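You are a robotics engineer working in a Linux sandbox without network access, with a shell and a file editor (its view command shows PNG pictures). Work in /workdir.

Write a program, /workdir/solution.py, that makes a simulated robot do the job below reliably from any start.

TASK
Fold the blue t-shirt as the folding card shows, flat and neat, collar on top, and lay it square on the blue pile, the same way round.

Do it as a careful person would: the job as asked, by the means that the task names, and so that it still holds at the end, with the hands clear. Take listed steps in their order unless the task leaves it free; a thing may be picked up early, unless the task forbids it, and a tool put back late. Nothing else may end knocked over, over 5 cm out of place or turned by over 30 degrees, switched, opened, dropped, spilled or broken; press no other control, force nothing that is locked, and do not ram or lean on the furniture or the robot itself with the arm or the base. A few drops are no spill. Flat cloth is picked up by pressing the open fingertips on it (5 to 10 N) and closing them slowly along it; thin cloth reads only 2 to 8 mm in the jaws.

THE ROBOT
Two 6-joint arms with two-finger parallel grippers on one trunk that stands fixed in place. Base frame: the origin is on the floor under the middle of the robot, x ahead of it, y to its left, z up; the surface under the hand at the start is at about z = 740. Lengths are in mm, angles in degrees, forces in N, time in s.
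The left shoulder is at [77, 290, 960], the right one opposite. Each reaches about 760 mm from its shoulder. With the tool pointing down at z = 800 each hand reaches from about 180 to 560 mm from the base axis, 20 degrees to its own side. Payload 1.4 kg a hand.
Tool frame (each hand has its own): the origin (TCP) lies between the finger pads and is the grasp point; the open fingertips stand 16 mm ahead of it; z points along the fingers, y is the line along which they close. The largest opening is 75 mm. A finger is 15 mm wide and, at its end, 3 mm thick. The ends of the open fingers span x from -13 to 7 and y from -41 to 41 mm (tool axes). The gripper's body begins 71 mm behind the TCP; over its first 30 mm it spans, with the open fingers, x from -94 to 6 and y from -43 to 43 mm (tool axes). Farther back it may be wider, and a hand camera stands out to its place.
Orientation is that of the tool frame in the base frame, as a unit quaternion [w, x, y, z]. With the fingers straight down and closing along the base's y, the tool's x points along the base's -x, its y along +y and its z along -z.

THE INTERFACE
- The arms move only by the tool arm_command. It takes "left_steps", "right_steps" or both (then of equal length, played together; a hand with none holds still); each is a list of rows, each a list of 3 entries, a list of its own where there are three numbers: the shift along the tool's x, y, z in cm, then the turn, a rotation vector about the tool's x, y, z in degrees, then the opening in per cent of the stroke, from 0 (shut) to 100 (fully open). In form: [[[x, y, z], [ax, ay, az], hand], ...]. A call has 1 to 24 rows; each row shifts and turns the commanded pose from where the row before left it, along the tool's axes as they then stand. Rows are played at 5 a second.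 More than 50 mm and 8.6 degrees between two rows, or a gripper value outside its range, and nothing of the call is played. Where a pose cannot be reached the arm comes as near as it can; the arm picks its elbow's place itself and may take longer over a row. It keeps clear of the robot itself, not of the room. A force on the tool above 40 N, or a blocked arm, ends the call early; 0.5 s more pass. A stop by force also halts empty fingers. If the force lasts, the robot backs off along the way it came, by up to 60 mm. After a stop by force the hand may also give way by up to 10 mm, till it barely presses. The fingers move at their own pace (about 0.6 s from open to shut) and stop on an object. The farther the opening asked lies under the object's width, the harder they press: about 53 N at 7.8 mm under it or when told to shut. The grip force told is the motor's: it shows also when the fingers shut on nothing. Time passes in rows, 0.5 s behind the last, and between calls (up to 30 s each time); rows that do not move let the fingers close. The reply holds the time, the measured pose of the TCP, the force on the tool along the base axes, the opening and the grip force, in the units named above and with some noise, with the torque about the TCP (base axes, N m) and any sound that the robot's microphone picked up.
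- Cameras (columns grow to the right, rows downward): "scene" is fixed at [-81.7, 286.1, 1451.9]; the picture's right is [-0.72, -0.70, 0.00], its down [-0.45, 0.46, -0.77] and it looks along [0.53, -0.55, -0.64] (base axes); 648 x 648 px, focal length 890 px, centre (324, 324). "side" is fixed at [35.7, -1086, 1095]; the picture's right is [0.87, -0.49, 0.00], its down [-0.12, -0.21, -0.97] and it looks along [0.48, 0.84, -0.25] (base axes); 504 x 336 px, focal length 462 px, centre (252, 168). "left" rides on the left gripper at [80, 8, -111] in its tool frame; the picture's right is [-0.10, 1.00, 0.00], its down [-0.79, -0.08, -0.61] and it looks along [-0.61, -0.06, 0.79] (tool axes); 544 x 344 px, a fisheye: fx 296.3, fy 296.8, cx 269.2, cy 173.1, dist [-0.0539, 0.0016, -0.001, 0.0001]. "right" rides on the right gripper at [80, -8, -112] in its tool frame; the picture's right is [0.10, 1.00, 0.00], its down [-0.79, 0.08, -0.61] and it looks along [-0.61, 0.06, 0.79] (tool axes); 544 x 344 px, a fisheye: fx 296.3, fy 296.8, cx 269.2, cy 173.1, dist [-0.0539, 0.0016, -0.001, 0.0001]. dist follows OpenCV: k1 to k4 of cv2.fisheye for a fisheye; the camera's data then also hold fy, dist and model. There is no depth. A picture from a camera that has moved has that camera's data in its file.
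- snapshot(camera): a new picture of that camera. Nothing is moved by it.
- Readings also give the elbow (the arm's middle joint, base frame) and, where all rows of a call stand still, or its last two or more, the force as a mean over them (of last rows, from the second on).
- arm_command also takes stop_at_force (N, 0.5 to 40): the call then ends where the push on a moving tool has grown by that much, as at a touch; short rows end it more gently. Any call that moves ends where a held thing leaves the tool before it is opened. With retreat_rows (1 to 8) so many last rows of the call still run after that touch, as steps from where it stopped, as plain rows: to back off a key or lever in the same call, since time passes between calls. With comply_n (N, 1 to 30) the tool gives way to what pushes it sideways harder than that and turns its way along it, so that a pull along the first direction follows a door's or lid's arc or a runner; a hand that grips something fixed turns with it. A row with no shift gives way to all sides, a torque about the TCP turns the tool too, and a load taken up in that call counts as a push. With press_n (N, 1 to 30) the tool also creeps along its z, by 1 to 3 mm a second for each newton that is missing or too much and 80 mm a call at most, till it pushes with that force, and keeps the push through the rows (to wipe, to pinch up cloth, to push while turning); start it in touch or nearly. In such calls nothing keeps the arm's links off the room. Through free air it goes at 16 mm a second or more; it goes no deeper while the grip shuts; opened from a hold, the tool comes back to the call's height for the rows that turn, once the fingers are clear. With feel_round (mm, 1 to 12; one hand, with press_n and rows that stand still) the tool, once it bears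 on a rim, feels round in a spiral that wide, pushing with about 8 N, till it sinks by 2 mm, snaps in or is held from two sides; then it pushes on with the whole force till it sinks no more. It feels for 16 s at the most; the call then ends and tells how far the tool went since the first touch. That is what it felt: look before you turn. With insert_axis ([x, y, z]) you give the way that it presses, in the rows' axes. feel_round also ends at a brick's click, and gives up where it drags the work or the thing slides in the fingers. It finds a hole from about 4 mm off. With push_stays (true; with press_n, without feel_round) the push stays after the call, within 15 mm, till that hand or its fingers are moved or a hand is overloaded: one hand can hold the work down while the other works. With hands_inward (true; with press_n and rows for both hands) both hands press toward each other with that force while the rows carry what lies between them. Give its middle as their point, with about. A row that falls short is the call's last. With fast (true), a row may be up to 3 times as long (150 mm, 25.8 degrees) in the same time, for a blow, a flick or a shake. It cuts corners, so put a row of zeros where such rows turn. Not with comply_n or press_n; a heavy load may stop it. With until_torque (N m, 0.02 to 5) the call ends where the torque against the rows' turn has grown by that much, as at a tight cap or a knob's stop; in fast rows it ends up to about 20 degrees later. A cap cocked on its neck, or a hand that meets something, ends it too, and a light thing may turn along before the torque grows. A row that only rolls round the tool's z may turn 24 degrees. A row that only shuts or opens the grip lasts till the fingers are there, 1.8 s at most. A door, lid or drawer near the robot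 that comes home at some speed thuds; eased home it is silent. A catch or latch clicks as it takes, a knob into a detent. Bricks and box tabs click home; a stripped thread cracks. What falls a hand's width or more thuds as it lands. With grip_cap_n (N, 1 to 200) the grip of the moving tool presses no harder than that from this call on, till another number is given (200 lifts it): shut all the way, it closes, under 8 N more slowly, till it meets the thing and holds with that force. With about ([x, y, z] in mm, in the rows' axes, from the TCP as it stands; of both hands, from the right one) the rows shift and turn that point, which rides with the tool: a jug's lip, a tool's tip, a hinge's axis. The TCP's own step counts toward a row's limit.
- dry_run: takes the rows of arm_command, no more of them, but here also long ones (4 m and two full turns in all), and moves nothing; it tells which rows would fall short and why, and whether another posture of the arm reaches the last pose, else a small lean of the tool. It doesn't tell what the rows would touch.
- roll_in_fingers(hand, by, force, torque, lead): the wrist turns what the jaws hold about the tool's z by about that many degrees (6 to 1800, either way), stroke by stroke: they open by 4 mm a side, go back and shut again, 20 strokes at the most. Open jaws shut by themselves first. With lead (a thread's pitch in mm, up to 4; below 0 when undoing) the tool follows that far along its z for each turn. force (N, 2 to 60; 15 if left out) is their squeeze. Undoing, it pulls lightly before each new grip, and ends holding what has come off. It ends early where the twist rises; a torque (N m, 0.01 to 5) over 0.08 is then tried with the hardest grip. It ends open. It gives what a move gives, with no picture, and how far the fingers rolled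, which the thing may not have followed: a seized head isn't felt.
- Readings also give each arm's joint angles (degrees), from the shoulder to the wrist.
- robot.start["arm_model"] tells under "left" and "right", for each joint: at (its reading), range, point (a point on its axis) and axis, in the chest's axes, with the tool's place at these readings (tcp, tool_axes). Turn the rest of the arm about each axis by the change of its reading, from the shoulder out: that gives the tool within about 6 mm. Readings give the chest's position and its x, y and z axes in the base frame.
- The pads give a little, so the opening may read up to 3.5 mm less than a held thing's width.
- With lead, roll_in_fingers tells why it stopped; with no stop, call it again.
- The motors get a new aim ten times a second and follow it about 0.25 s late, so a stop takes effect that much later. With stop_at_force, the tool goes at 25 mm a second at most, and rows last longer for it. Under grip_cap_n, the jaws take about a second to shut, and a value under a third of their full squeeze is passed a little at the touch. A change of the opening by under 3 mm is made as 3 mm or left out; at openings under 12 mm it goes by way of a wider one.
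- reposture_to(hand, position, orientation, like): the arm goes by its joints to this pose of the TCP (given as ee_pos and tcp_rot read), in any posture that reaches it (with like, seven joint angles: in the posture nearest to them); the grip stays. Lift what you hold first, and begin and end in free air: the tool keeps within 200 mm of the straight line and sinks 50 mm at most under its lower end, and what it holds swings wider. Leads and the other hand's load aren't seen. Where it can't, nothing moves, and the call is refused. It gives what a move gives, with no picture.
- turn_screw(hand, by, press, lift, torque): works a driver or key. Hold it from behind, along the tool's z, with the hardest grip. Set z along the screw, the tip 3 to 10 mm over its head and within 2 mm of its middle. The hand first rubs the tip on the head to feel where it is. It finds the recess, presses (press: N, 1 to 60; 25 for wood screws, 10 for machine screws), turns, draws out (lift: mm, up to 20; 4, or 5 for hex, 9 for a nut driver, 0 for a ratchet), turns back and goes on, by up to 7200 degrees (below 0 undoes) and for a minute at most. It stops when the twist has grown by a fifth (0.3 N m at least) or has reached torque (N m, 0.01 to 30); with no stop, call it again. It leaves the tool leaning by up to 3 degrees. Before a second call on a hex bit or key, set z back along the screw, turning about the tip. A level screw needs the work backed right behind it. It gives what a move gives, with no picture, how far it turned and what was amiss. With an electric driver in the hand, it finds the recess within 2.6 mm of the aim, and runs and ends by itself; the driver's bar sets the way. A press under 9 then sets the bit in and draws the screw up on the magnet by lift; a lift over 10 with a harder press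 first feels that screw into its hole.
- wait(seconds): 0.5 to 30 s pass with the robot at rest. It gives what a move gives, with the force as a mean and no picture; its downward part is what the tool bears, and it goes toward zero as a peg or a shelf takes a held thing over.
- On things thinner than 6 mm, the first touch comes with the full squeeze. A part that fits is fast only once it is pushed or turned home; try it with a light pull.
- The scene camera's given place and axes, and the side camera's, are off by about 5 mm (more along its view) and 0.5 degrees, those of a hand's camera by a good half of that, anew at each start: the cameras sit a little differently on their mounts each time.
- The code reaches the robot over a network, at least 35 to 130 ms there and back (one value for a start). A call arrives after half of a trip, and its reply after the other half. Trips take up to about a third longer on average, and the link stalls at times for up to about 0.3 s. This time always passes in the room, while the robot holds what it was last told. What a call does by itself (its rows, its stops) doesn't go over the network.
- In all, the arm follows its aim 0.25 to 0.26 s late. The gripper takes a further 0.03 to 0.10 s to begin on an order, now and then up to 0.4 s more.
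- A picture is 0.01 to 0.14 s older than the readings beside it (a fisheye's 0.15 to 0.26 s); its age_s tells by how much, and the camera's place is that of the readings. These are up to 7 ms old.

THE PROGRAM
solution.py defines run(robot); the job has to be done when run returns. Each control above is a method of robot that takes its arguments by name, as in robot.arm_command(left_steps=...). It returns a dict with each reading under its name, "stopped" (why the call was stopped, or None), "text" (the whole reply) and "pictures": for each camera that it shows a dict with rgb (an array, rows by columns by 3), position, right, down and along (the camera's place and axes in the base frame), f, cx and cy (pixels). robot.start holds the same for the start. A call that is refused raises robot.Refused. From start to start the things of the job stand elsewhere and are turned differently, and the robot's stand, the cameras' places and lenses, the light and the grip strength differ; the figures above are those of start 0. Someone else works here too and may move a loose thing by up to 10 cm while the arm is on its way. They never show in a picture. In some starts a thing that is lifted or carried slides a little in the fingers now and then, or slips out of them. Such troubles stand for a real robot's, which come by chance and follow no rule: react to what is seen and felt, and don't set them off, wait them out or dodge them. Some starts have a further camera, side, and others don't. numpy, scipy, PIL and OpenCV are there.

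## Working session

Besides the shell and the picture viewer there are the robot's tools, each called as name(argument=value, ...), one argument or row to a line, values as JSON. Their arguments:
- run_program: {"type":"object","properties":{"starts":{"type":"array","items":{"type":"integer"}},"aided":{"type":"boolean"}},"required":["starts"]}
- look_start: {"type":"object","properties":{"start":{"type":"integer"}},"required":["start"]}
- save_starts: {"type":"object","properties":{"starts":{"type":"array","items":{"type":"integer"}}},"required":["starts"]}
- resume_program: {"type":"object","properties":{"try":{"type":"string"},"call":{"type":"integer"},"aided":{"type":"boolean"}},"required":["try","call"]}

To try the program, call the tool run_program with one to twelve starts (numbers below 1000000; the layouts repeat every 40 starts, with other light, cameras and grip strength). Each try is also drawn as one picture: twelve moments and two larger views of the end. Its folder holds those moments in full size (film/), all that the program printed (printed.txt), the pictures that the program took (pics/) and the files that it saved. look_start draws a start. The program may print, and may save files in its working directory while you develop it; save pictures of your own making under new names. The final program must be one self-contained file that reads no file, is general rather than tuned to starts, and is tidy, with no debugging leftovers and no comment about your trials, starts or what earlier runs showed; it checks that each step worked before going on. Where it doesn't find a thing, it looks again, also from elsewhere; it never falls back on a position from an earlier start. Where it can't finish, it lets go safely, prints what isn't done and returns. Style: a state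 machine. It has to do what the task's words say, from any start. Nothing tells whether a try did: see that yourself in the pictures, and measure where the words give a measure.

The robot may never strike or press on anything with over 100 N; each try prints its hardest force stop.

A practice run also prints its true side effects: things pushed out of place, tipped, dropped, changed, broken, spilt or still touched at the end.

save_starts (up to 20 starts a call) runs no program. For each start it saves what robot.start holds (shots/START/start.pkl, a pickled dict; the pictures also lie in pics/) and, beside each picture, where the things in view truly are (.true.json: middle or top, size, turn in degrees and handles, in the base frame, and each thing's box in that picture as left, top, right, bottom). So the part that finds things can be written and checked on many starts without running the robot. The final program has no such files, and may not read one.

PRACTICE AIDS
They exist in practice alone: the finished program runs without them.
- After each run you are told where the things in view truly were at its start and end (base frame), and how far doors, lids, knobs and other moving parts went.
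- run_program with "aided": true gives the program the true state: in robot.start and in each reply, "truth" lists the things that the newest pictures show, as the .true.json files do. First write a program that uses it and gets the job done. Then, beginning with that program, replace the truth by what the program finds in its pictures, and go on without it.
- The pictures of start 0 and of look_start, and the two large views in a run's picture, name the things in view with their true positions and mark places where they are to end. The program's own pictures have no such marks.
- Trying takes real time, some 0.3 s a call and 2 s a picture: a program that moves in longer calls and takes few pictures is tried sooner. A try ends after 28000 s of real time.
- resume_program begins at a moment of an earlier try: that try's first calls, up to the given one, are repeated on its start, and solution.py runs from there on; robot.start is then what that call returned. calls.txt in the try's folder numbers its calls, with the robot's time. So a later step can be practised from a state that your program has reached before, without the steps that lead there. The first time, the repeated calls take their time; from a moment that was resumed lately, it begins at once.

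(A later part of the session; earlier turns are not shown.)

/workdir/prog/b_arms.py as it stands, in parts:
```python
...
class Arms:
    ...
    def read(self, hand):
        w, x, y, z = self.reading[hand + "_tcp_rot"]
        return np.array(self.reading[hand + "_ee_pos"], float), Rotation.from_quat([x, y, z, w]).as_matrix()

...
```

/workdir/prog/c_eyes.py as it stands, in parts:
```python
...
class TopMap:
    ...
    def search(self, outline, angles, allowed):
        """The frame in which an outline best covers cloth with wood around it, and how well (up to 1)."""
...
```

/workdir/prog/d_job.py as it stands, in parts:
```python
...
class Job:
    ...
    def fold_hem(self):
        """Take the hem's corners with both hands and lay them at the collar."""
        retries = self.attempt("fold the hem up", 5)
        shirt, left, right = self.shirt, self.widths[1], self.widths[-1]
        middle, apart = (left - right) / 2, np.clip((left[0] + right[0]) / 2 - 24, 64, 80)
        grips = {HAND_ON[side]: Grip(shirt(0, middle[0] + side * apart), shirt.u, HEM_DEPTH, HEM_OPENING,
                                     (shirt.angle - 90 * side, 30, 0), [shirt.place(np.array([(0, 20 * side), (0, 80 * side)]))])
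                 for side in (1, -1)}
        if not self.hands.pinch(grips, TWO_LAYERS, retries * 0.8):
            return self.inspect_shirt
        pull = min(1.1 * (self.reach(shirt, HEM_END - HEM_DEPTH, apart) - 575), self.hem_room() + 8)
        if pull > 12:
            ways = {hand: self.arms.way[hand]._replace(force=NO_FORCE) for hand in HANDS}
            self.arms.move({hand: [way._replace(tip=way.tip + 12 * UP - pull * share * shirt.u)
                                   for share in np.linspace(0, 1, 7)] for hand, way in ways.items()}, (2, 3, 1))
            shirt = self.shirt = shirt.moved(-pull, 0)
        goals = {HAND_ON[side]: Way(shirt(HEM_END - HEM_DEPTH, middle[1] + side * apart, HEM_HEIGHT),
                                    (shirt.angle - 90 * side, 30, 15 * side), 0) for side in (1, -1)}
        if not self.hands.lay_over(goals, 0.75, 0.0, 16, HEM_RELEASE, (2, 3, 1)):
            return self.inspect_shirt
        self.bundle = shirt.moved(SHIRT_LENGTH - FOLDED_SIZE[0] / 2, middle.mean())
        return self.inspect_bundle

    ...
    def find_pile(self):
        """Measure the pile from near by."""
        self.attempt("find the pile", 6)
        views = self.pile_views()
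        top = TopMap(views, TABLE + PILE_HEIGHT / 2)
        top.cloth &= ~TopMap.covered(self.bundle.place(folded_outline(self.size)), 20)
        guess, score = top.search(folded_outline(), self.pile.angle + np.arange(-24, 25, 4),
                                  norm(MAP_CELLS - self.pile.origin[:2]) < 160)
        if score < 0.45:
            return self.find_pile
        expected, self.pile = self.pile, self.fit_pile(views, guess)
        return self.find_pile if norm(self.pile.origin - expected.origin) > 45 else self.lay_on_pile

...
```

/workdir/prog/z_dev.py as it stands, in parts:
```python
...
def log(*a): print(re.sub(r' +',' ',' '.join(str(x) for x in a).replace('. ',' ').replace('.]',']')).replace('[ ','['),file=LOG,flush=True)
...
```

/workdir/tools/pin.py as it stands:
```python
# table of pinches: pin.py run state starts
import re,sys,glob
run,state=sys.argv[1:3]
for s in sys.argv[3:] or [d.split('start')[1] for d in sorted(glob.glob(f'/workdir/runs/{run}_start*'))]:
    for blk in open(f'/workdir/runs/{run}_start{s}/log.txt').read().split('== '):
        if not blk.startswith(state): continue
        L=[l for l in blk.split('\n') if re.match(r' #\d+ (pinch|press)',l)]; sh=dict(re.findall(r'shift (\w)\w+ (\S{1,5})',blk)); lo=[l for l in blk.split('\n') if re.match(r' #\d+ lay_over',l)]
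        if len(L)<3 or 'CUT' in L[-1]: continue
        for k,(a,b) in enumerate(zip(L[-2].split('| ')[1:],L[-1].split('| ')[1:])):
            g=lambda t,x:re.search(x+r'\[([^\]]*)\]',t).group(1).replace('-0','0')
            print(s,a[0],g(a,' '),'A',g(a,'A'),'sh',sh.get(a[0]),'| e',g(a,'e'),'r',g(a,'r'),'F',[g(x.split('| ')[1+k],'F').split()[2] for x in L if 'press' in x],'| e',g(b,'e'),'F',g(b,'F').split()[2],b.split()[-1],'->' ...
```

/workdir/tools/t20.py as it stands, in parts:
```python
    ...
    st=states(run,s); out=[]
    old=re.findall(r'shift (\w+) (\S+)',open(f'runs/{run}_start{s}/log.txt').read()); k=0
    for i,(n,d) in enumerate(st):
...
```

View /workdir/v/a.png

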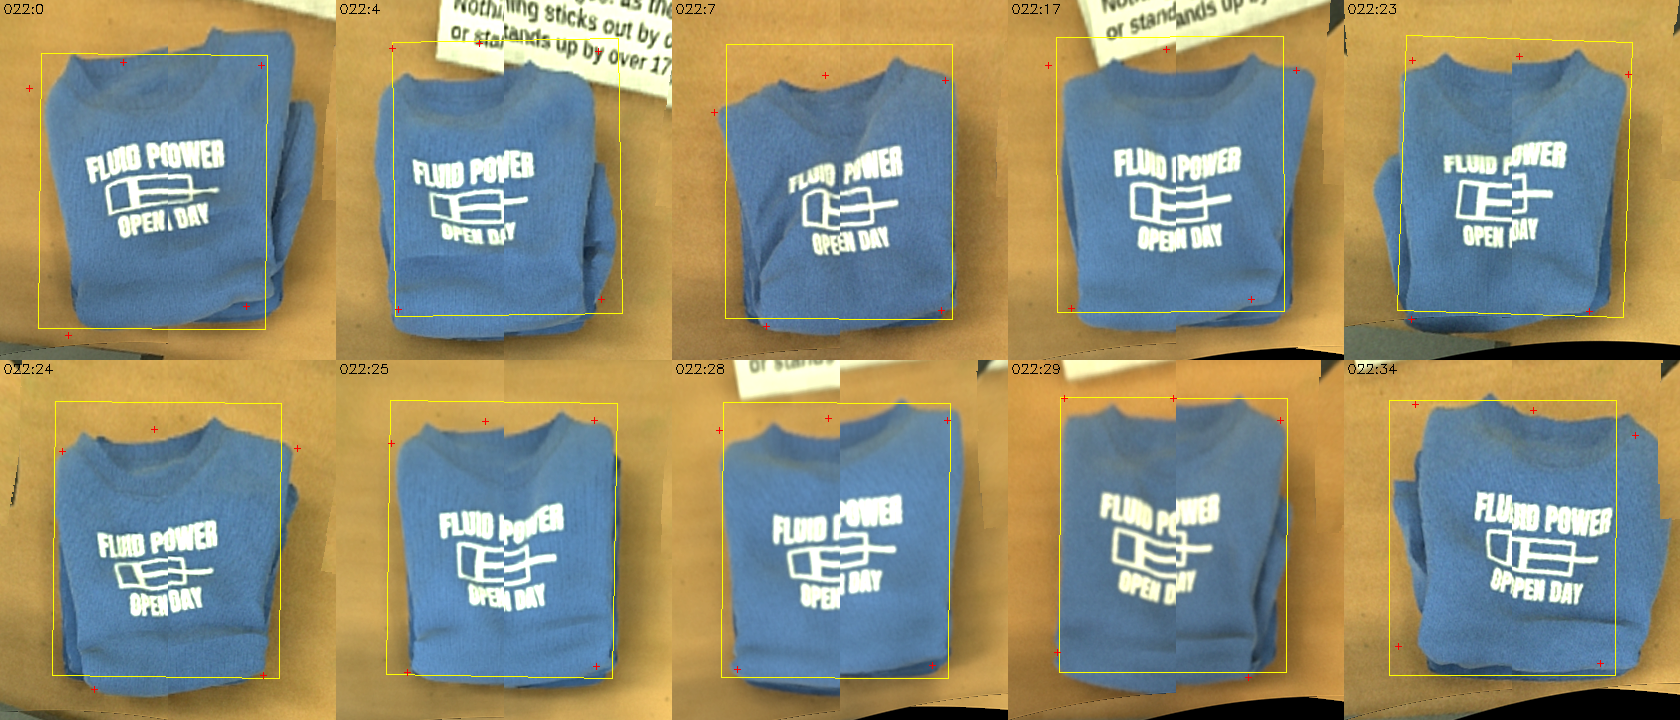

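```bash
cd /workdir; cat tools/dv.py; cat > tools/t24.py <<'E'
# t24.py runs : fold pinch vs skew
import re,sys,glob,numpy as np
for run in sys.argv[1:]:
  for d in sorted(glob.glob(f'/workdir/runs/{run}_start*'),key=lambda d:int(d.split('start')[1])):
    B=open(d+'/log.txt').read().split('== ')
    for i,blk in enumerate(B):
        if not blk.startswith('lay_on_pile') or 'T lay' not in blk: continue
        L=[l for l in blk.split('\n') if re.match(r' #\d+ (pinch|carry)',l)]; k=[j for j,l in enumerate(L) if 'carry' in l][0]
        gaps=[re.findall(r' g([\d.]+)',L[j]) for j in (k-1,k+1)]; e=re.findall(r' e\[([^\]]*)\]',L[k-1])
        prev=[b for b in B[:i] if b.startswith('inspect_bundle')][-1]
        own=re.search(r'own (\[\[.*?\]\]) neck (\[.*?\])',prev); 
        h=re.search(r'T hang own (\[\[.*?\]\]) neck (\[.*?\])',blk); l=re.search(r'T lay own (\[\[.*?\]\]) neck (\[.*?\])',blk)
        f=lambda m:(m.group(1)+m.group(2)).replace(', ',' ').replace('[[','[').replace(']]',']') if m else ''
        print(run,d.split('start')[1],*gaps[0],'>',*gaps[1],e,'\n   B',f(own),'\n   H',f(h),'\n   L',f(l))
E
python3 tools/t24.py 022
```

```text
# helpers to rebuild Views from a dev run
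import sys,time; sys.path.insert(0,'/workdir/tools'); from common import *
exec(''.join(open(f'/workdir/prog/{n}.py').read() for n in('a_base','b_arms','c_eyes','d_job')))
_z=open('/workdir/prog/z_dev.py').read(); exec(_z[_z.index('def restore'):])
def states(run,s): return [(int(f[-7:-4]),pickle.load(open(f,'rb'))) for f in sorted(glob.glob(f'/workdir/runs/{run}_start{s}/s_*.pkl'))]
def pics(run,s,a=0,b=999): return [(int(f[-7:-4]),f.split('_')[-2],f) for f in sorted(glob.glob(f'/workdir/runs/{run}_start{s}/p_*.pkl'),key=lambda f:f[-7:]) if a<int(f[-7:-4])<=b]
def mkview(f,cam,error):
    p=pickle.load(open(f,'rb'))
    if cam in HANDS:
        sg=SIDE[cam]; M=np.array([[-.10*sg,1,0],[-.79,-.08*sg,-.61],[-.61,-.06*sg,.79]]); R=Rotation.from_matrix(np.array([p['right'],p['down'],p['along']]).T@M).as_matrix(); piv=p['position']-R@np.array([80,8*sg,-111.5]),R
    else: piv=np.array(p['position']),np.eye(3)
    fg=FINGER_HULL+(0,75/2,0); v=View(cam,p,*piv,(fg,fg*[1,-1,1]) if cam in HANDS else ()); v.correct(error[cam]); return v
COL={'left':(0,0,255),'right':(0,200,0),'scene':(255,0,255)}
def plan(views,F,level,polys=(),R=(-40,490,-280,280),k=1.):
    im=np.full((int((R[1]-R[0])*k),int((R[3]-R[2])*k),3),255,np.uint8); px=lambda q:np.c_[(R[3]-q[:,1])*k,(R[1]-q[:,0])*k].round().astype(np.int32)
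    for p in polys: cv2.polylines(im,[px(F.local(p))],1,(170,170,170))
    for v in views:
        for x,y in px(F.local(v.on_level(v.rim,level))):
            if 0<=y<im.shape[0] and 0<=x<im.shape[1]: im[y,x]=COL[v.camera]
    t=views[0].lens['truth'].get('shirt')
    if t:
        for p in px(F.local(np.array(t['corners']+[t['neck']]))): cv2.drawMarker(im,tuple(map(int,p)),(0,0,0),cv2.MARKER_CROSS,7)
    return im
def shot(v,H):
    im=v.lens['rgb'][:,:,::-1]; im=im[::-1,::-1] if v.camera in HANDS else im
    return cv2.resize(np.ascontiguousarray(im),(im.shape[1]*H//im.shape[0],H),interpolation=cv2.INTER_AREA)
def grid(rows,out):
    rows=[np.hstack([np.pad(i,((0,max(j.shape[0] for j in r)-i.shape[0]),(0,0),(0,0))) for i in r]) for r in rows]; w=max(r.shape[1] for r in rows)
    cv2.imwrite(out,np.vstack([np.pad(r,((0,0),(0,w-r.shape[1]),(0,0))) for r in rows]))
def overlay(v,pts,H=344,gain=True):
    im=v.lens['rgb'][:,:,::-1].astype(np.float32); im=np.ascontiguousarray(np.clip(im*(min(2.5,200/np.percentile(im.max(2),85)) if gain else 1),0,255).astype(np.uint8))
    c=dict(v.lens,position=v.origin,right=v.axes[0],down=v.axes[1],along=v.axes[2])
    for u in proj(c,pts):
        if abs(u).max()<2000: cv2.circle(im,tuple(int(round(x)) for x in u),1,(0,255,255),-1)
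    if len(v.rim):
        for u in proj(c,v.origin+v.rim@v.axes*100).round().astype(int):
            if 0<=u[1]<im.shape[0] and 0<=u[0]<im.shape[1]: im[u[1],u[0]]=(0,0,255)
    im=im[::-1,::-1] if v.camera in HANDS else im
    return cv2.resize(np.ascontiguousarray(im),(im.shape[1]*H//im.shape[0],H),interpolation=cv2.INTER_AREA)
def dense(poly,z,step=10):
    return np.array([np.r_[mix(a,b,s),z] for a,b in zip(poly,np.roll(poly,-1,0)) for s in shares(int(norm(b-a)/step)+1)])
022 0 7.8 8.8 > 4.4 8.3 ['4 -2 -6', '-3 -2 -6'] 
   B [87 -85 18] [66 96 3] [29 -85 20] [39 45 13][113 2 3] 
   H [85 39 102] [118 -76 77] [86 56 98] [154 -16 130][108 12 57] 
   L [52 29 5] [58 -96 12] [68 44 2] [37 -39 29][106 22 2]
022 4 6.4 5.5 > 6.0 5.3 ['-1 -1 -11', '-3 -0 -5'] 
   B [95 -46 18] [55 16 14] [21 -67 17] [23 68 8][112 -6 3] 
   H [87 58 80] [103 -56 99] [109 63 109] [134 -45 131][144 13 38] 
   L [44 72 3] [23 -79 6] [54 44 1] [26 -42 27][110 22 2]
022 7 8.8 4.3 > 8.1 4.2 ['3 1 -2', '14 -0 -9'] 
   B [103 -24 19] [100 60 19] [25 -57 11] [20 36 14][100 2 3] 
   H [73 35 67] [94 -54 60] [96 51 114] [124 -31 133][115 6 55] 
   L [63 59 4] [53 -49 24] [27 52 19] [12 -33 18][71 18 12]
022 17 8.7 6.4 > 8.1 6.2 ['-3 -3 -6', '-2 1 -6'] 
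   B [83 -4 4] [70 53 35] [23 -66 13] [34 68 8][101 0 3] 
   H [100 7 86] [96 -45 50] [116 38 87] [127 -33 112][164 13 59] 
   L [57 26 10] [72 -75 14] [57 28 13] [49 -48 24][94 -16 2]
022 23 6.4 7.2 > 6.4 7.0 ['-4 -2 -6', '-2 2 -4'] 
   B [59 -53 31] [59 51 29] [19 -67 18] [5 57 16][103 -7 3] 
   H [61 71 112] [90 -25 80] [90 60 130] [115 -44 137][128 -2 59] 
   L [19 74 2] [47 -35 8] [23 43 1] [28 -59 19][93 -11 2]
022 24 6.8 8.1 > 6.7 7.7 ['-3 -2 -4', '-4 3 -9'] 
   B [91 -33 14] [75 63 22] [23 -74 20] [17 57 14][103 -3 3] 
   H [68 54 88] [81 -75 75] [92 38 91] [127 -52 139][122 16 55] 
   L [36 62 2] [51 -97 6] [55 23 2] [8 -65 26][89 5 2]
022 25 6.5 7.0 > 6.1 6.8 ['1 1 -1', '-2 -0 -5'] 
   B [97 -16 15] [83 53 22] [27 -62 16] [22 35 13][104 3 3] 
   H [85 27 67] [101 -38 62] [95 68 123] [122 -27 121][126 10 43] 
   L [63 32 2] [57 -44 14] [29 65 17] [25 -31 14][92 14 2]
022 28 7.1 7.6 > 6.7 6.9 ['2 -1 -4', '-3 1 -2'] 
   B [84 -50 27] [67 59 23] [8 -60 19] [25 58 7][101 1 3] 
   H [102 48 70] [87 -63 58] [125 44 108] [123 -42 113][147 6 41] 
   L [52 67 11] [57 -65 15] [43 36 12] [36 -51 29][99 2 2]
022 29 6.9 6.1 > 6.6 4.0 ['-6 -1 -6', '1 0 -2'] 
   B [68 -23 18] [65 3 16] [35 -72 16] [29 61 14][110 -2 3] 
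   H [85 21 92] [98 -59 94] [119 47 103] [130 -64 121][130 -17 46] 
   L [55 24 2] [41 -76 2] [61 43 11] [50 -60 19][113 -11 2]
022 34 6.8 6.7 > 6.0 2.8 ['-7 -1 -5', '2 -2 -1'] 
   B [72 -84 19] [57 64 30] [25 -52 10] [24 41 13][101 0 3] 
   H [127 42 45] [93 -83 50] [105 1 81] [128 -48 87][136 -30 32] 
   L [57 55 22] [34 -70 19] [58 -3 8] [65 -42 14][111 -40 2]
```

```bash
cd /workdir; cat tools/t19.py; cat tools/pv.py; ls runs/022_start0 | head -80 | tr '\n' ' '
```

```text
# t19.py out run state:k:cam ... -- starts : the picture of that camera in the k-th such state
import sys; sys.path.insert(0,'/workdir/tools'); from dv import *
run=sys.argv[2]; i=sys.argv.index('--'); rows=[]; H=int(os.environ.get('H',230)); x0,x1,y0,y1=[int(x) for x in os.environ.get('BOX','120,460,70,344').split(',')]
for group in ' '.join(sys.argv[i+1:]).split('/'):
  for a in sys.argv[3:i]:
    name,k,cam=a.split(':'); ims=[]
    for s in group.split():
        st=states(run,s); idx=[j for j,(n,d) in enumerate(st) if d['name']==name]
        try:
            j=idx[int(k)]; f=[f for n,c,f in pics(run,s,st[j][0],st[j+1][0] if j+1<len(st) else 999) if c==cam][0]
            im=pickle.load(open(f,'rb'))['rgb'][::-1,::-1,::-1]; im=im[y0:y1,x0:x1] if cam=='left' else im[y0:y1,544-x1:544-x0]
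        except IndexError: im=np.zeros((y1-y0,x1-x0,3),np.uint8)+1
        im=cv2.resize(np.ascontiguousarray(im),(H*(x1-x0)//(y1-y0),H),interpolation=cv2.INTER_AREA).astype(np.float32); im=np.clip(im*min(2.5,210/np.percentile(im.max(2),85)),0,255).astype(np.uint8)
        cv2.putText(im,s+' '+open(f'runs/{run}_start{s}/log.txt').readline().strip()[8:],(3,15),0,.45,(0,255,255),1); ims.append(im)
    rows.append(ims)
grid(rows,sys.argv[1])
# pv.py out H run 'starts' tag[:k] ... : one row per tag; hand pictures are turned upright and cropped; scene pictures cropped round the pile (or CTR)
import sys; sys.path.insert(0,'/workdir/tools'); from common import *
out,H,run=sys.argv[1],int(sys.argv[2]),sys.argv[3]; rows=[]; crop=[float(x) for x in os.environ.get('CROP','.15,.85,.2,1').split(',')]
for group in sys.argv[4].split('/'):
  for tag in sys.argv[5:]:
    ims=[]; t,k=(tag.split(':')+['-1'])[:2]
    for s in group.split():
        fs=sorted(glob.glob(f'/workdir/runs/{run}_start{s}/p_{t}*.pkl'),key=lambda f:f[-7:]); W=int(H*544*(crop[1]-crop[0])/344/(crop[3]-crop[2]))
        if not -len(fs)<=int(k)<len(fs): ims.append(np.zeros((H,W,3),np.uint8)); continue
        c=pickle.load(open(fs[int(k)],'rb')); im=c['rgb'][:,:,::-1]; c={k:np.array(v) if isinstance(v,(list,tuple)) else v for k,v in c.items()}
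        if c.get('model')=='fisheye': im=im[::-1,::-1]; h,w=im.shape[:2]; im=im[int(crop[2]*h):int(crop[3]*h),int(crop[0]*w):int(crop[1]*w)]
        else:
            ctr=np.array(truth(int(s)%40)[1][0]['centre'])+[0,0,float(os.environ.get('DZ',70))]; u=proj(c,ctr); r=c['f']*float(os.environ.get('RAD',170))/np.linalg.norm(ctr-c['position'])
            im=cv2.getRectSubPix(np.ascontiguousarray(im),(int(2*r*W/H),int(2*r)),(float(u[0]),float(u[1])))
        im=cv2.resize(im,(W,H),interpolation=cv2.INTER_AREA if im.shape[0]>H else cv2.INTER_CUBIC).astype(np.float32); im=np.clip(im*min(2,215/np.percentile(im[...,0:3].max(2),85)),0,255).astype(np.uint8)
        cv2.putText(im,f'{s} {tag}',(3,13),0,.45,(0,255,255),1); ims.append(im)
    rows.append(np.hstack(ims))
w=max(r.shape[1] for r in rows); cv2.imwrite(out,np.vstack([np.pad(r,((0,0),(0,w-r.shape[1]),(0,0))) for r in rows]))
calls.txt film film.png log.txt p_end_scene_131.pkl p_end_side_132.pkl p_find_pile_right_082.pkl p_find_pile_right_084.pkl p_find_pile_scene_080.pkl p_hang_scene_095.pkl p_hover_left_019.pkl p_hover_left_031.pkl p_hover_left_087.pkl p_hover_right_007.pkl p_hover_right_032.pkl p_hover_right_088.pkl p_inspect_bundle_left_040.pkl p_inspect_bundle_left_049.pkl p_inspect_bundle_left_058.pkl p_inspect_bundle_left_067.pkl p_inspect_bundle_left_077.pkl p_inspect_bundle_right_041.pkl p_inspect_bundle_right_050.pkl p_inspect_bundle_right_059.pkl p_inspect_bundle_right_068.pkl p_inspect_bundle_right_078.pkl p_inspect_bundle_scene_042.pkl p_inspect_bundle_scene_051.pkl p_inspect_bundle_scene_060.pkl p_inspect_bundle_scene_069.pkl p_inspect_bundle_scene_079.pkl p_inspect_pile_right_105.pkl p_inspect_pile_right_107.pkl p_inspect_pile_right_116.pkl p_inspect_pile_right_118.pkl p_inspect_pile_right_127.pkl p_inspect_pile_right_129.pkl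 p_inspect_pile_scene_103.pkl p_inspect_pile_scene_114.pkl p_inspect_pile_scene_125.pkl p_inspect_shirt_left_014.pkl p_inspect_shirt_left_026.pkl p_inspect_shirt_right_015.pkl p_inspect_shirt_right_027.pkl p_inspect_shirt_scene_016.pkl p_inspect_shirt_scene_028.pkl p_lay_left_099.pkl p_lay_right_100.pkl p_lay_scene_098.pkl p_survey_left_002.pkl p_survey_right_003.pkl p_survey_scene_004.pkl pics printed.txt s_000.pkl s_004.pkl s_012.pkl s_016.pkl s_024.pkl s_028.pkl s_038.pkl s_042.pkl s_047.pkl s_051.pkl s_056.pkl s_060.pkl s_065.pkl s_069.pkl s_075.pkl s_079.pkl s_084.pkl s_101.pkl s_107.pkl s_112.pkl s_118.pkl s_123.pkl solution.py 
```

```bash
cd /workdir; CROP=0,1,0,1 python3 tools/pv.py v/a.png 250 022 "0 7 17 34" lay_left lay_right; RAD=190 DZ=130 python3 tools/pv.py v/b.png 270 022 "0 7 17 34 28" hang_scene lay_scene
```

```text
(no output)
```

View /workdir/v/a.png

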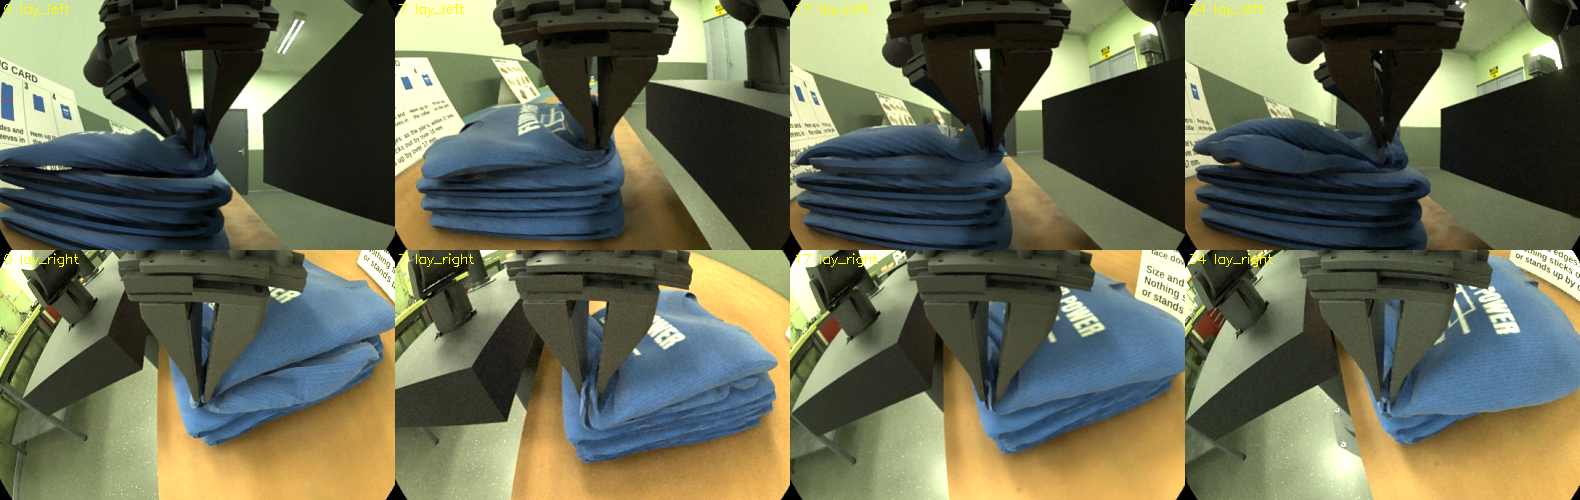

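View /workdir/v/b.png

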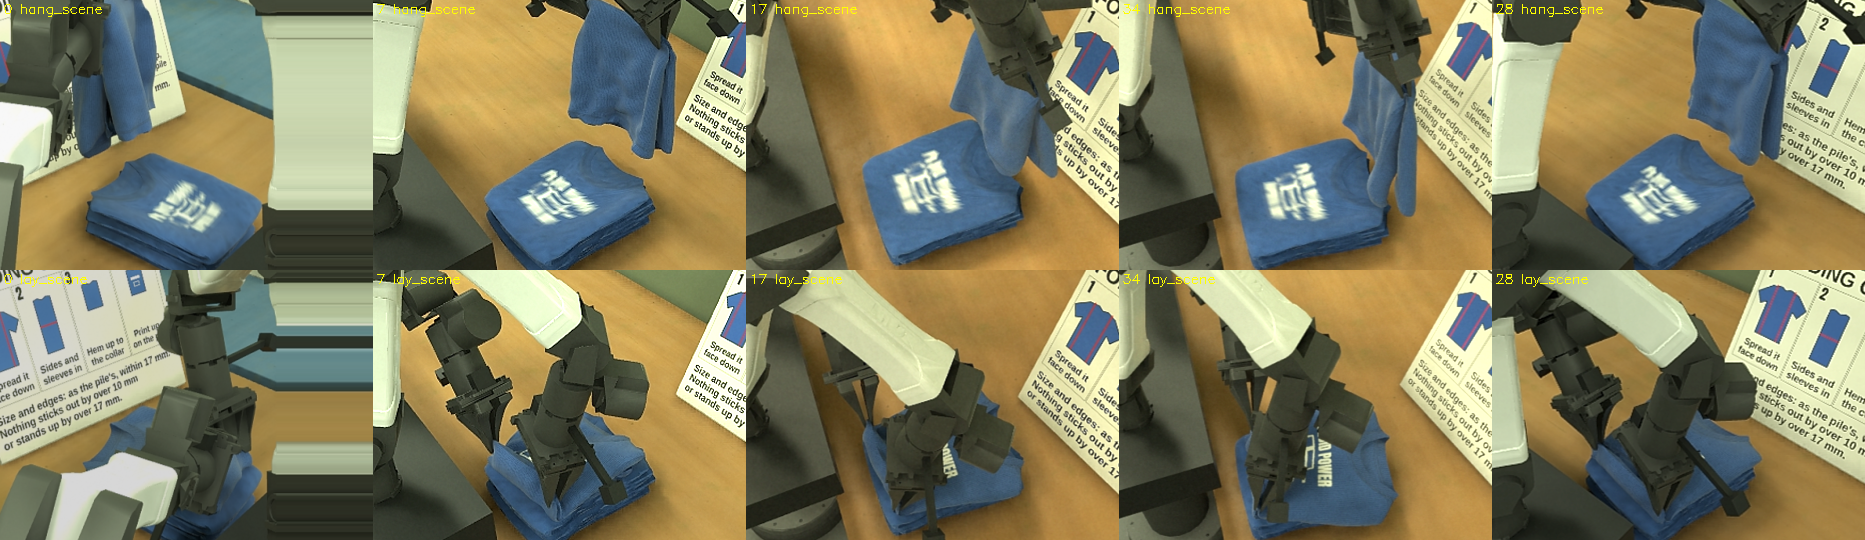

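```bash
cd /workdir; cat > tools/t24.py <<'E'
# t24.py runs : fold pinch vs skew
import re,sys,glob,numpy as np
for run in sys.argv[1:]:
  for d in sorted(glob.glob(f'/workdir/runs/{run}_start*'),key=lambda d:int(d.split('start')[1])):
    T=open(d+'/log.txt').read(); B=T.split('== ')
    for i,blk in enumerate(B):
        if not blk.startswith('lay_on_pile') or 'T lay' not in blk: continue
        L=[l for l in blk.split('\n') if re.match(r' #\d+ (pinch|carry)',l)]; k=[j for j,l in enumerate(L) if 'carry' in l][0]
        gaps=['/'.join(re.findall(r' g([\d.]+)',l)) for l in L[k-1:]]; e=re.findall(r' e\[([^\]]*)\]',L[k-1]); F=re.findall(r' F\[([^\]]*)\]',L[k])
        l=re.search(r'T lay own (\[\[.*?\]\]) neck (\[.*?\]) corners (\[\[.*?\]\])',blk); own,neck,C=(np.array(eval(g)) for g in l.groups())
        far=C[C[:,0]>0]; far=far[np.argsort(far[:,1])]
        print(run,d.split('start')[1],T.split('\n')[0][8:20] if 'VARIANT' in T else '','|',*gaps,e,'F',F,'neck',neck[:2],'dL',far[-1,0]-far[0,0],'hem',own[:2,:2].mean(0))
E
python3 tools/t24.py 020 022; cat var/v20.py | head -20
```

```text
020 0 0 0 | 5.2/7.8 5.2/7.5 5.2/7.3 4.7/7.3 ['-3 -6 -4', '-1 -2 -6'] F ['1 -0 -1', '0 -0 -0'] neck [74 12] dL -24 hem [41. 13.]
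020 4 2 0 | 7.4/7.6 6.9/7.4 6.9/7.4 4.4/7.4 ['-3 2 -9', '-6 -1 -5'] F ['0 1 -2', '0 -0 -1'] neck [72 20] dL -5 hem [41.5 -3.5]
020 7 0 2 | 7.9/7.3 7.6/6.9 7.5/6.8 7.5/6.8 ['-2 2 -3', '-3 2 -7'] F ['-1 -0 -0', '3 -2 4'] neck [82 20] dL -11 hem [37. -8.]
020 24 1 2 | 7.9/7.6 7.2/3.4 5.0/3.2 4.9/3.2 ['-3 -2 -5', '-0 2 -9'] F ['1 0 -1', '1 1 -2'] neck [ 80 -45] dL 6 hem [ 36.5 -24. ]
020 25 2 0 | 7.2/6.6 6.8/5.9 6.6/5.7 6.5/5.9 ['-0 3 -2', '-3 1 -7'] F ['-1 -1 -2', '1 -1 -1'] neck [76 24] dL -15 hem [ 32.5 -12. ]
020 28 2 1 | 7.8/7.1 7.4/6.4 7.1/4.4 7.1/4.4 ['-3 -1 -5', '-2 3 -6'] F ['-0 1 -1', '0 -1 0'] neck [ 87 -11] dL 5 hem [53.5 -6. ]
020 29 2 2 | 6.0/8.8 6.0/4.8 5.8/4.6 5.8/4.6 ['-4 -3 -8', '-2 -1 -2'] F ['0 -0 -0', '-0 -1 -1'] neck [74 -5] dL 17 hem [ 50.  -13.5]
020 38 1 0 | 6.3/5.7 4.8/1.8 4.5/1.8 4.5/1.8 ['3 -1 -5', '-4 2 -5'] F ['0 0 -2', '3 -2 2'] neck [111 -16] dL -12 hem [60. -4.]
022 0 0 0 4 | 7.8/8.8 4.4/8.3 4.4/8.3 4.2/8.3 ['4 -2 -6', '-3 -2 -6'] F ['1 -0 1', '0 0 -1'] neck [106  22] dL -20 hem [ 55.  -33.5]
022 4 1 0 8 | 6.4/5.5 6.2/5.3 6.0/5.3 6.0/5.3 ['-1 -1 -11', '-3 -0 -5'] F ['-1 -0 -2', '0 -1 -1'] neck [110  22] dL 5 hem [33.5 -3.5]
022 7 1 0 8 | 8.8/4.3 8.2/4.3 8.1/4.2 8.2/4.0 ['3 1 -2', '14 -0 -9'] F ['1 -0 -1', '-0 1 -1'] neck [71 18] dL -33 hem [58.  5.]
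022 17 0 1 4 | 8.7/6.4 8.1/6.2 8.1/6.2 7.8/6.2 ['-3 -3 -6', '-2 1 -6'] F ['-1 -0 0', '-1 -1 -1'] neck [ 94 -16] dL 14 hem [ 64.5 -24.5]
022 23 1 0 6 | 6.4/7.2 6.4/7.2 6.4/7.0 6.1/7.0 ['-4 -2 -6', '-2 2 -4'] F ['2 -0 2', '2 -2 0'] neck [ 93 -11] dL 6 hem [33.  19.5]
022 24 0 1 8 | 6.8/8.1 6.7/7.9 6.7/7.7 6.5/7.7 ['-3 -2 -4', '-4 3 -9'] F ['-2 0 -2', '1 -0 -1'] neck [89  5] dL -1 hem [ 43.5 -17.5]
022 25 1 1 4 | 6.5/7.0 6.2/6.8 6.1/6.8 6.1/6.8 ['1 1 -1', '-2 -0 -5'] F ['-0 -0 -2', '3 -2 2'] neck [92 14] dL -20 hem [60. -6.]
022 28 0 0 6 | 7.1/7.6 6.7/7.1 6.7/6.9 6.4/6.9 ['2 -1 -4', '-3 1 -2'] F ['1 1 -1', '2 -1 1'] neck [99  2] dL -6 hem [54.5  1. ]
022 29 1 0 8 | 6.9/6.1 6.8/4.2 6.6/4.0 6.6/4.0 ['-6 -1 -6', '1 0 -2'] F ['-1 0 -2', '5 -2 4'] neck [113 -11] dL 29 hem [ 48. -26.]
022 34 1 1 4 | 6.8/6.7 6.1/2.9 6.0/2.8 5.8/2.6 ['-7 -1 -5', '2 -2 -1'] F ['0 1 2', '1 -1 2'] neck [111 -40] dL 44 hem [45.5 -7.5]
PLAN={0:(0,0),3:(0,1),7:(0,2),17:(1,0),23:(1,1),24:(1,2),25:(2,0),28:(2,1),29:(2,2),34:(0,0),38:(1,0),4:(2,0)}
def variant():
    global CREASE
    a,c=PLAN[START]; log('VARIANT',a,c)
    if a==1: CREASE={1:((0,64),(400,87)),-1:((0,68),(400,91))}
    if a==2: CREASE={1:((0,72),(400,89)),-1:((0,74),(400,92))}
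    if c==1: LAY.update(far=135,dip=20,arc=.2)
    if c==2: LAY.update(far=110,dip=35,arc=0)
```

```bash
cd /workdir; CROP=.36,.68,.36,.86 python3 tools/pv.py v/a.png 250 022 "0 7 17 34 28/4 23 24 25 29" lay_left lay_right
```

```text
(no output)
```

View /workdir/v/a.png

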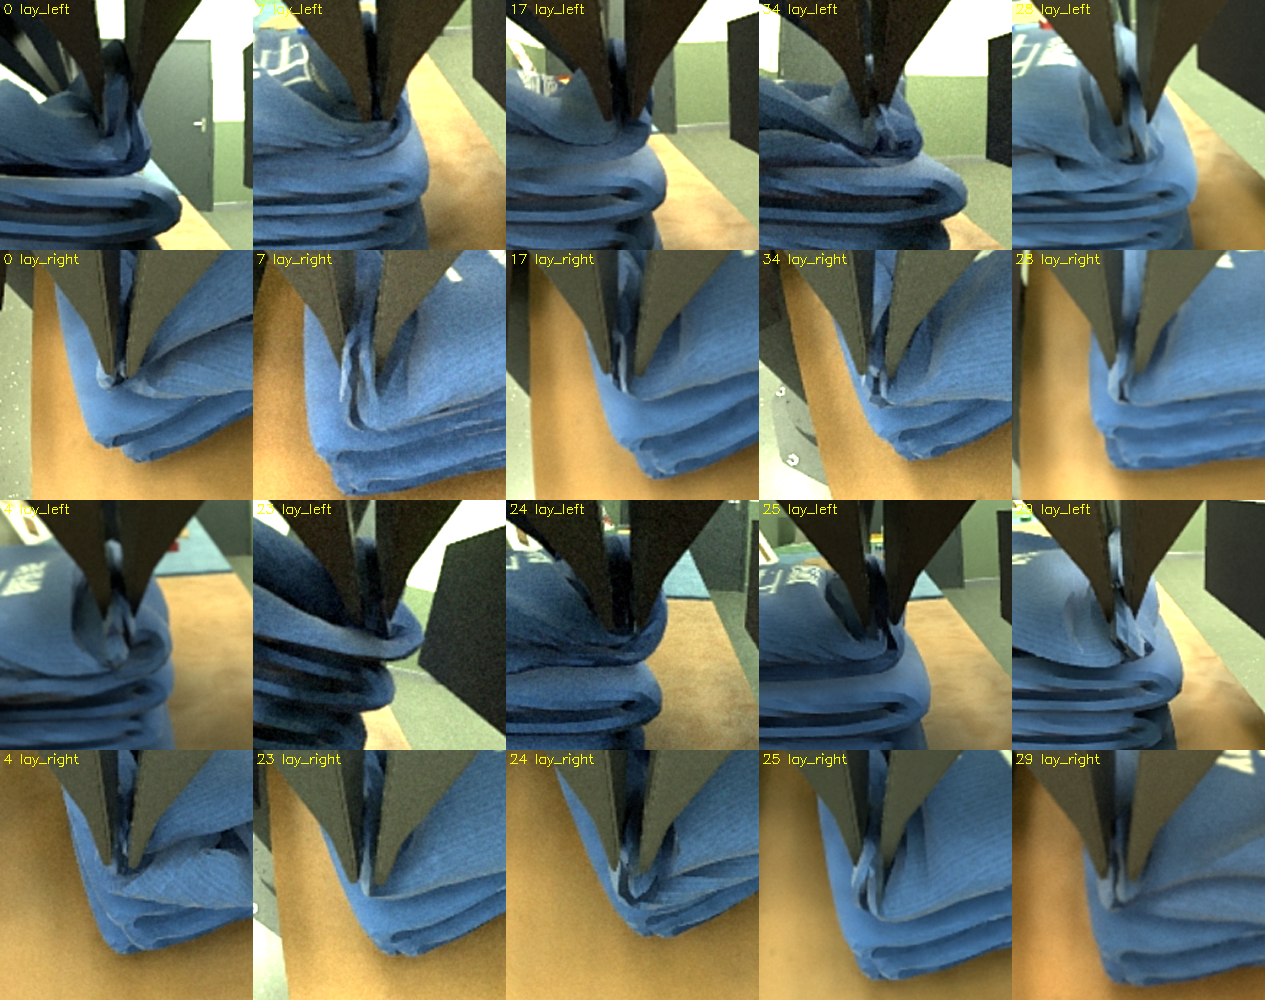

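```bash
cd /workdir; sed -i "s/sh=dict(re.findall(r'shift (\\\\w)\\\\w+ (\\\\S{1,5})',blk))/sh=dict(re.findall(r'shift (\\\\w)\\\\w+ \\\\[?(\\\\S+)',blk))/" tools/pin.py; python3 tools/pin.py 022 fold_hem; echo; python3 tools/pin.py 022 lay_on_pile 3 7
```

```text
0 r 293 -102 750 A 101 30 0 sh -2.5 | e -2 -2 2 r 1 0 0 F ['12'] | e -1 1 1 F 5 g3.4 -> 3.4
0 l 266 23 750 A -79 30 0 sh -4.4 | e -5 5 -6 r 0 -2 -1 F ['8'] | e -4 3 -6 F 9 g2.9 -> 2.9
17 r 231 -19 750 A 87 30 0 sh -5.5 | e -5 -2 -1 r 0 -1 1 F ['11'] | e -6 0 -1 F 7 g4.6 -> 2.5
17 l 234 109 750 A -93 30 0 sh -9.5 | e -7 4 -3 r 1 -1 -2 F ['8'] | e -7 4 -4 F 7 g3.7 -> 3.7
23 r 268 -2 750 A 83 30 0 sh -0.5 | e -3 -5 -3 r 1 -1 1 F ['9'] | e -8 0 -3 F 9 g3.2 -> 3.2
23 l 292 124 750 A -97 30 0 sh 7.4 | e -3 0 -1 r -1 0 0 F ['8'] | e -9 0 -2 F 8 g3.5 -> 3.2
24 r 246 -64 750 A 94 30 0 sh 0.5 | e -5 -5 -5 r 1 -2 1 F ['8', '13', '9'] | e -6 -2 -5 F 5 g3.2 -> 3.1
24 l 238 63 750 A -86 30 0 sh 1.5 | e -2 3 -3 r -1 -1 0 F ['13', '8', '11'] | e -2 -1 -2 F 6 g3.2 -> 3.2
25 r 249 -3 750 A 91 30 0 sh -9.5 | e -3 -3 0 r -1 -1 1 F ['12'] | e -7 1 -1 F 6 g2.9 -> 
25 l 256 125 750 A -89 30 0 sh 0.5 | e -8 7 -6 r -1 -2 -2 F ['9'] | e -16 6 -7 F 6 g2.0 -> 
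25 r 258 0 750 A 91 30 0 sh -6.5 | e -4 -5 -2 r 0 -1 1 F ['13', '8', '12'] | e -13 -3 -2 F 8 g3.4 -> 3.2
25 l 262 128 750 A -89 30 0 sh 0.5 | e -6 5 -7 r -1 -2 -2 F ['7', '12', '10'] | e -16 4 -7 F 8 g3.0 -> 3.0
28 r 253 -58 750 A 92 30 0 sh -6.5 | e 0 -3 0 r 0 -1 1 F ['10'] | e -2 0 -1 F 10 g6.0 -> 3.0
28 l 249 70 750 A -88 30 0 sh -6.5 | e -3 2 -1 r 0 -1 -1 F ['10'] | e -2 0 -1 F 9 g5.5 -> 5.1
29 r 262 -24 750 A 95 30 0 sh -3.5 | e -1 -3 -4 r 1 -1 1 F ['8', '10'] | e -10 -2 -4 F 8 g6.1 -> 
29 l 254 104 750 A -85 30 0 sh 0.5 | e -8 7 -1 r -1 -1 -1 F ['13', '11'] | e -10 2 -3 F 2 g0.9 -> 
29 r 270 -24 750 A 95 30 0 sh 0 | e -6 -7 -6 r 1 -2 1 F ['8', '12'] | e -14 -5 -6 F 8 g3.1 -> 
29 l 261 103 750 A -85 30 0 sh 1 | e -6 5 -1 r -1 -1 -1 F ['14', '12'] | e -3 1 -2 F 1 g1.1 -> 
29 r 268 -24 750 A 94 30 0 sh -2.5 | e -7 -9 -6 r 1 -2 1 F ['7', '15', '10'] | e -16 -7 -6 F 11 g3.1 -> 3.1
29 l 264 104 750 A -86 30 0 sh 2.5 | e -7 4 -1 r -1 -1 -1 F ['16', '10', '13'] | e -6 1 -3 F 3 g1.6 -> 1.5
3 r 249 -20 750 A 90 30 0 sh -10.5 | e -5 -3 -3 r -1 -1 2 F ['10', '10'] | e -8 0 -3 F 6 g3.1 -> 3.1
3 l 263 108 750 A -90 30 0 sh 4 | e -1 -2 1 r -1 0 0 F ['15', '8'] | e -7 -3 -1 F 4 g7.8 -> 3.7
34 r 246 9 750 A 89 30 0 sh 6.5 | e 3 4 5 r 1 1 -1 F ['14', '9'] | e -7 5 4 F 6 g5.8 -> 5.8
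34 l 248 137 750 A -91 30 0 sh 6.5 | e -2 1 -1 r -1 -1 -1 F ['12', '12'] | e -5 -2 0 F 4 g7.7 -> 4.7
38 r 271 35 750 A 93 30 0 sh -6.5 | e -2 -5 -3 r 0 -1 1 F ['8'] | e -5 -2 -3 F 9 g5.7 -> 
38 l 275 164 750 A -87 30 0 sh 3.5 | e -6 2 -2 r -1 -1 -1 F ['11'] | e -5 1 -4 F 3 g0.0 -> 
38 r 279 34 750 A 94 30 0 sh 0.5 | e -3 -5 -4 r 1 -2 1 F ['8', '12'] | e -3 -2 -4 F 10 g5.7 -> 
38 l 268 162 750 A -86 30 0 sh -0.5 | e -6 3 -2 r -1 -1 -1 F ['14', '10'] | e -6 1 -4 F 3 g0.0 -> 
38 r 280 33 750 A 95 30 0 sh 3 | e -5 -6 -4 r 1 -2 1 F ['10'] | e -5 -3 -5 F 9 g5.4 -> 
38 l 267 161 750 A -85 30 0 sh 0 | e -7 3 -2 r -1 -1 -1 F ['12'] | e -4 2 -4 F 6 g0.0 -> 
38 r 282 34 750 A 95 30 0 sh 5.5 | e -4 -5 -5 r 1 -1 1 F ['11'] | e -3 -2 -4 F 9 g5.1 -> 
38 l 267 161 750 A -85 30 0 sh 1 | e -9 5 -2 r -1 -1 -2 F ['13'] | e -6 3 -4 F 7 g0.0 -> 
38 r 284 32 750 A 94 30 0 sh 8.5 | e -4 -6 -6 r 1 -2 1 F ['10', '13'] | e -3 -4 -6 F 12 g4.8 -> 
38 l 267 159 750 A -86 30 0 sh -0.5 | e -6 3 -2 r -1 -1 -2 F ['15', '14'] | e -3 1 -4 F 2 g0.0 -> 
4 r 258 -25 750 A 100 30 0 sh -1.5 | e -5 -6 -9 r 1 -2 1 F ['5', '15', '6', '11'] | e -13 -4 -9 F 9 g3.7 -> 
4 l 237 101 750 A -80 30 0 sh -0.5 | e -4 5 -5 r -1 -2 -1 F ['9', '8', '13', '8'] | e -13 1 -6 F 7 g1.8 -> 
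4 r 262 -24 750 A 101 30 0 sh -2.5 | e -7 -9 -10 r 1 -2 2 F ['6', '12'] | e -15 -8 -9 F 13 g3.2 -> 3.0
4 l 246 103 750 A -79 30 0 sh 5.4 | e -7 7 -6 r -1 -2 -1 F ['11', '10'] | e -15 3 -6 F 6 g1.8 -> 1.8
7 r 234 6 750 A 88 30 0 sh -12.5 | e 0 0 0 r -1 0 1 F ['11', '10'] | e -6 4 1 F 8 g3.1 -> 
7 l 259 133 750 A -92 30 0 sh 7.5 | e -9 6 -6 r -1 -1 -2 F ['7', '11'] | e -19 6 -6 F 7 g1.8 -> 
7 r 247 6 750 A 87 30 0 sh -4.5 | e -2 -5 -2 r 0 -2 1 F ['11'] | e -9 1 -1 F 9 g3.3 -> 3.1
7 l 265 133 750 A -93 30 0 sh 8 | e -8 6 -6 r -1 -1 -2 F ['10'] | e -18 5 -7 F 7 g2.7 -> 2.5

3 r 494 -90 753 A 88 28 -3 sh -11.5 | e -6 0 -5 r 0 -1 2 F ['6', '12'] | e -1 2 -4 F 6 g7.4 -> 
3 l 516 46 754 A -92 34 3 sh 6.5 | e -6 2 -6 r -1 -1 -1 F ['7', '11'] | e 14 1 -5 F 4 g0.0 -> 
3 r 486 -88 753 A 88 28 -3 sh -16.5 | e -7 0 -4 r 0 -1 1 F ['9'] | e 7 2 -3 F 4 g6.5 -> 
3 l 515 40 754 A -92 34 3 sh 8.5 | e -5 2 -5 r -1 -1 -1 F ['10'] | e 17 0 -4 F 3 g0.0 -> 
3 r 472 -90 753 A 85 28 -3 sh -21.4 | e -7 -1 -5 r -1 -1 2 F ['8', '13'] | e 2 0 -3 F 6 g8.4 -> 
3 l 515 34 754 A -95 34 3 sh 11 | e -6 3 -6 r -1 -1 -1 F ['8', '11'] | e 14 -1 -5 F 7 g0.0 -> 
3 r 461 -89 753 A 83 28 -3 sh -24.8 | e -7 0 -4 r -1 0 2 F ['9', '11'] | e 9 1 -3 F 6 g7.8 -> 
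3 l 513 31 754 A -97 34 3 sh 11.4 | e -6 2 -6 r -1 -1 -1 F ['9', '11'] | e 17 -1 -5 F 6 g0.0 -> 
3 r 462 -92 753 A 81 28 -3 sh -12.8 | e -8 -1 -6 r 0 -1 2 F ['9', '13'] | e -4 0 -5 F 8 g9.3 -> 
3 l 509 27 754 A -99 34 3 sh 13.3 | e -6 2 -6 r -1 -1 -2 F ['9', '11'] | e 17 -2 -6 F 9 g0.0 -> 
7 r 485 -86 753 A 92 28 0 sh -13.5 | e -7 -1 -4 r 0 -1 1 F ['7', '10'] | e 1 1 -3 F 7 g6.5 -> 
7 l 487 51 754 A -88 34 0 sh -8.5 | e -10 3 -9 r -1 -1 -2 F ['7', '10'] | e 7 2 -9 F 5 g3.9 -> 
7 r 477 -82 753 A 86 28 0 sh -15.5 | e -6 0 -5 r 0 -1 1 F ['7', '11'] | e 3 1 -2 F 7 g8.8 -> 
7 l 489 47 754 A -94 34 0 sh -12.5 | e -7 2 -9 r 0 -1 -2 F ['7', '10'] | e 14 0 -9 F 6 g4.3 -> 
```

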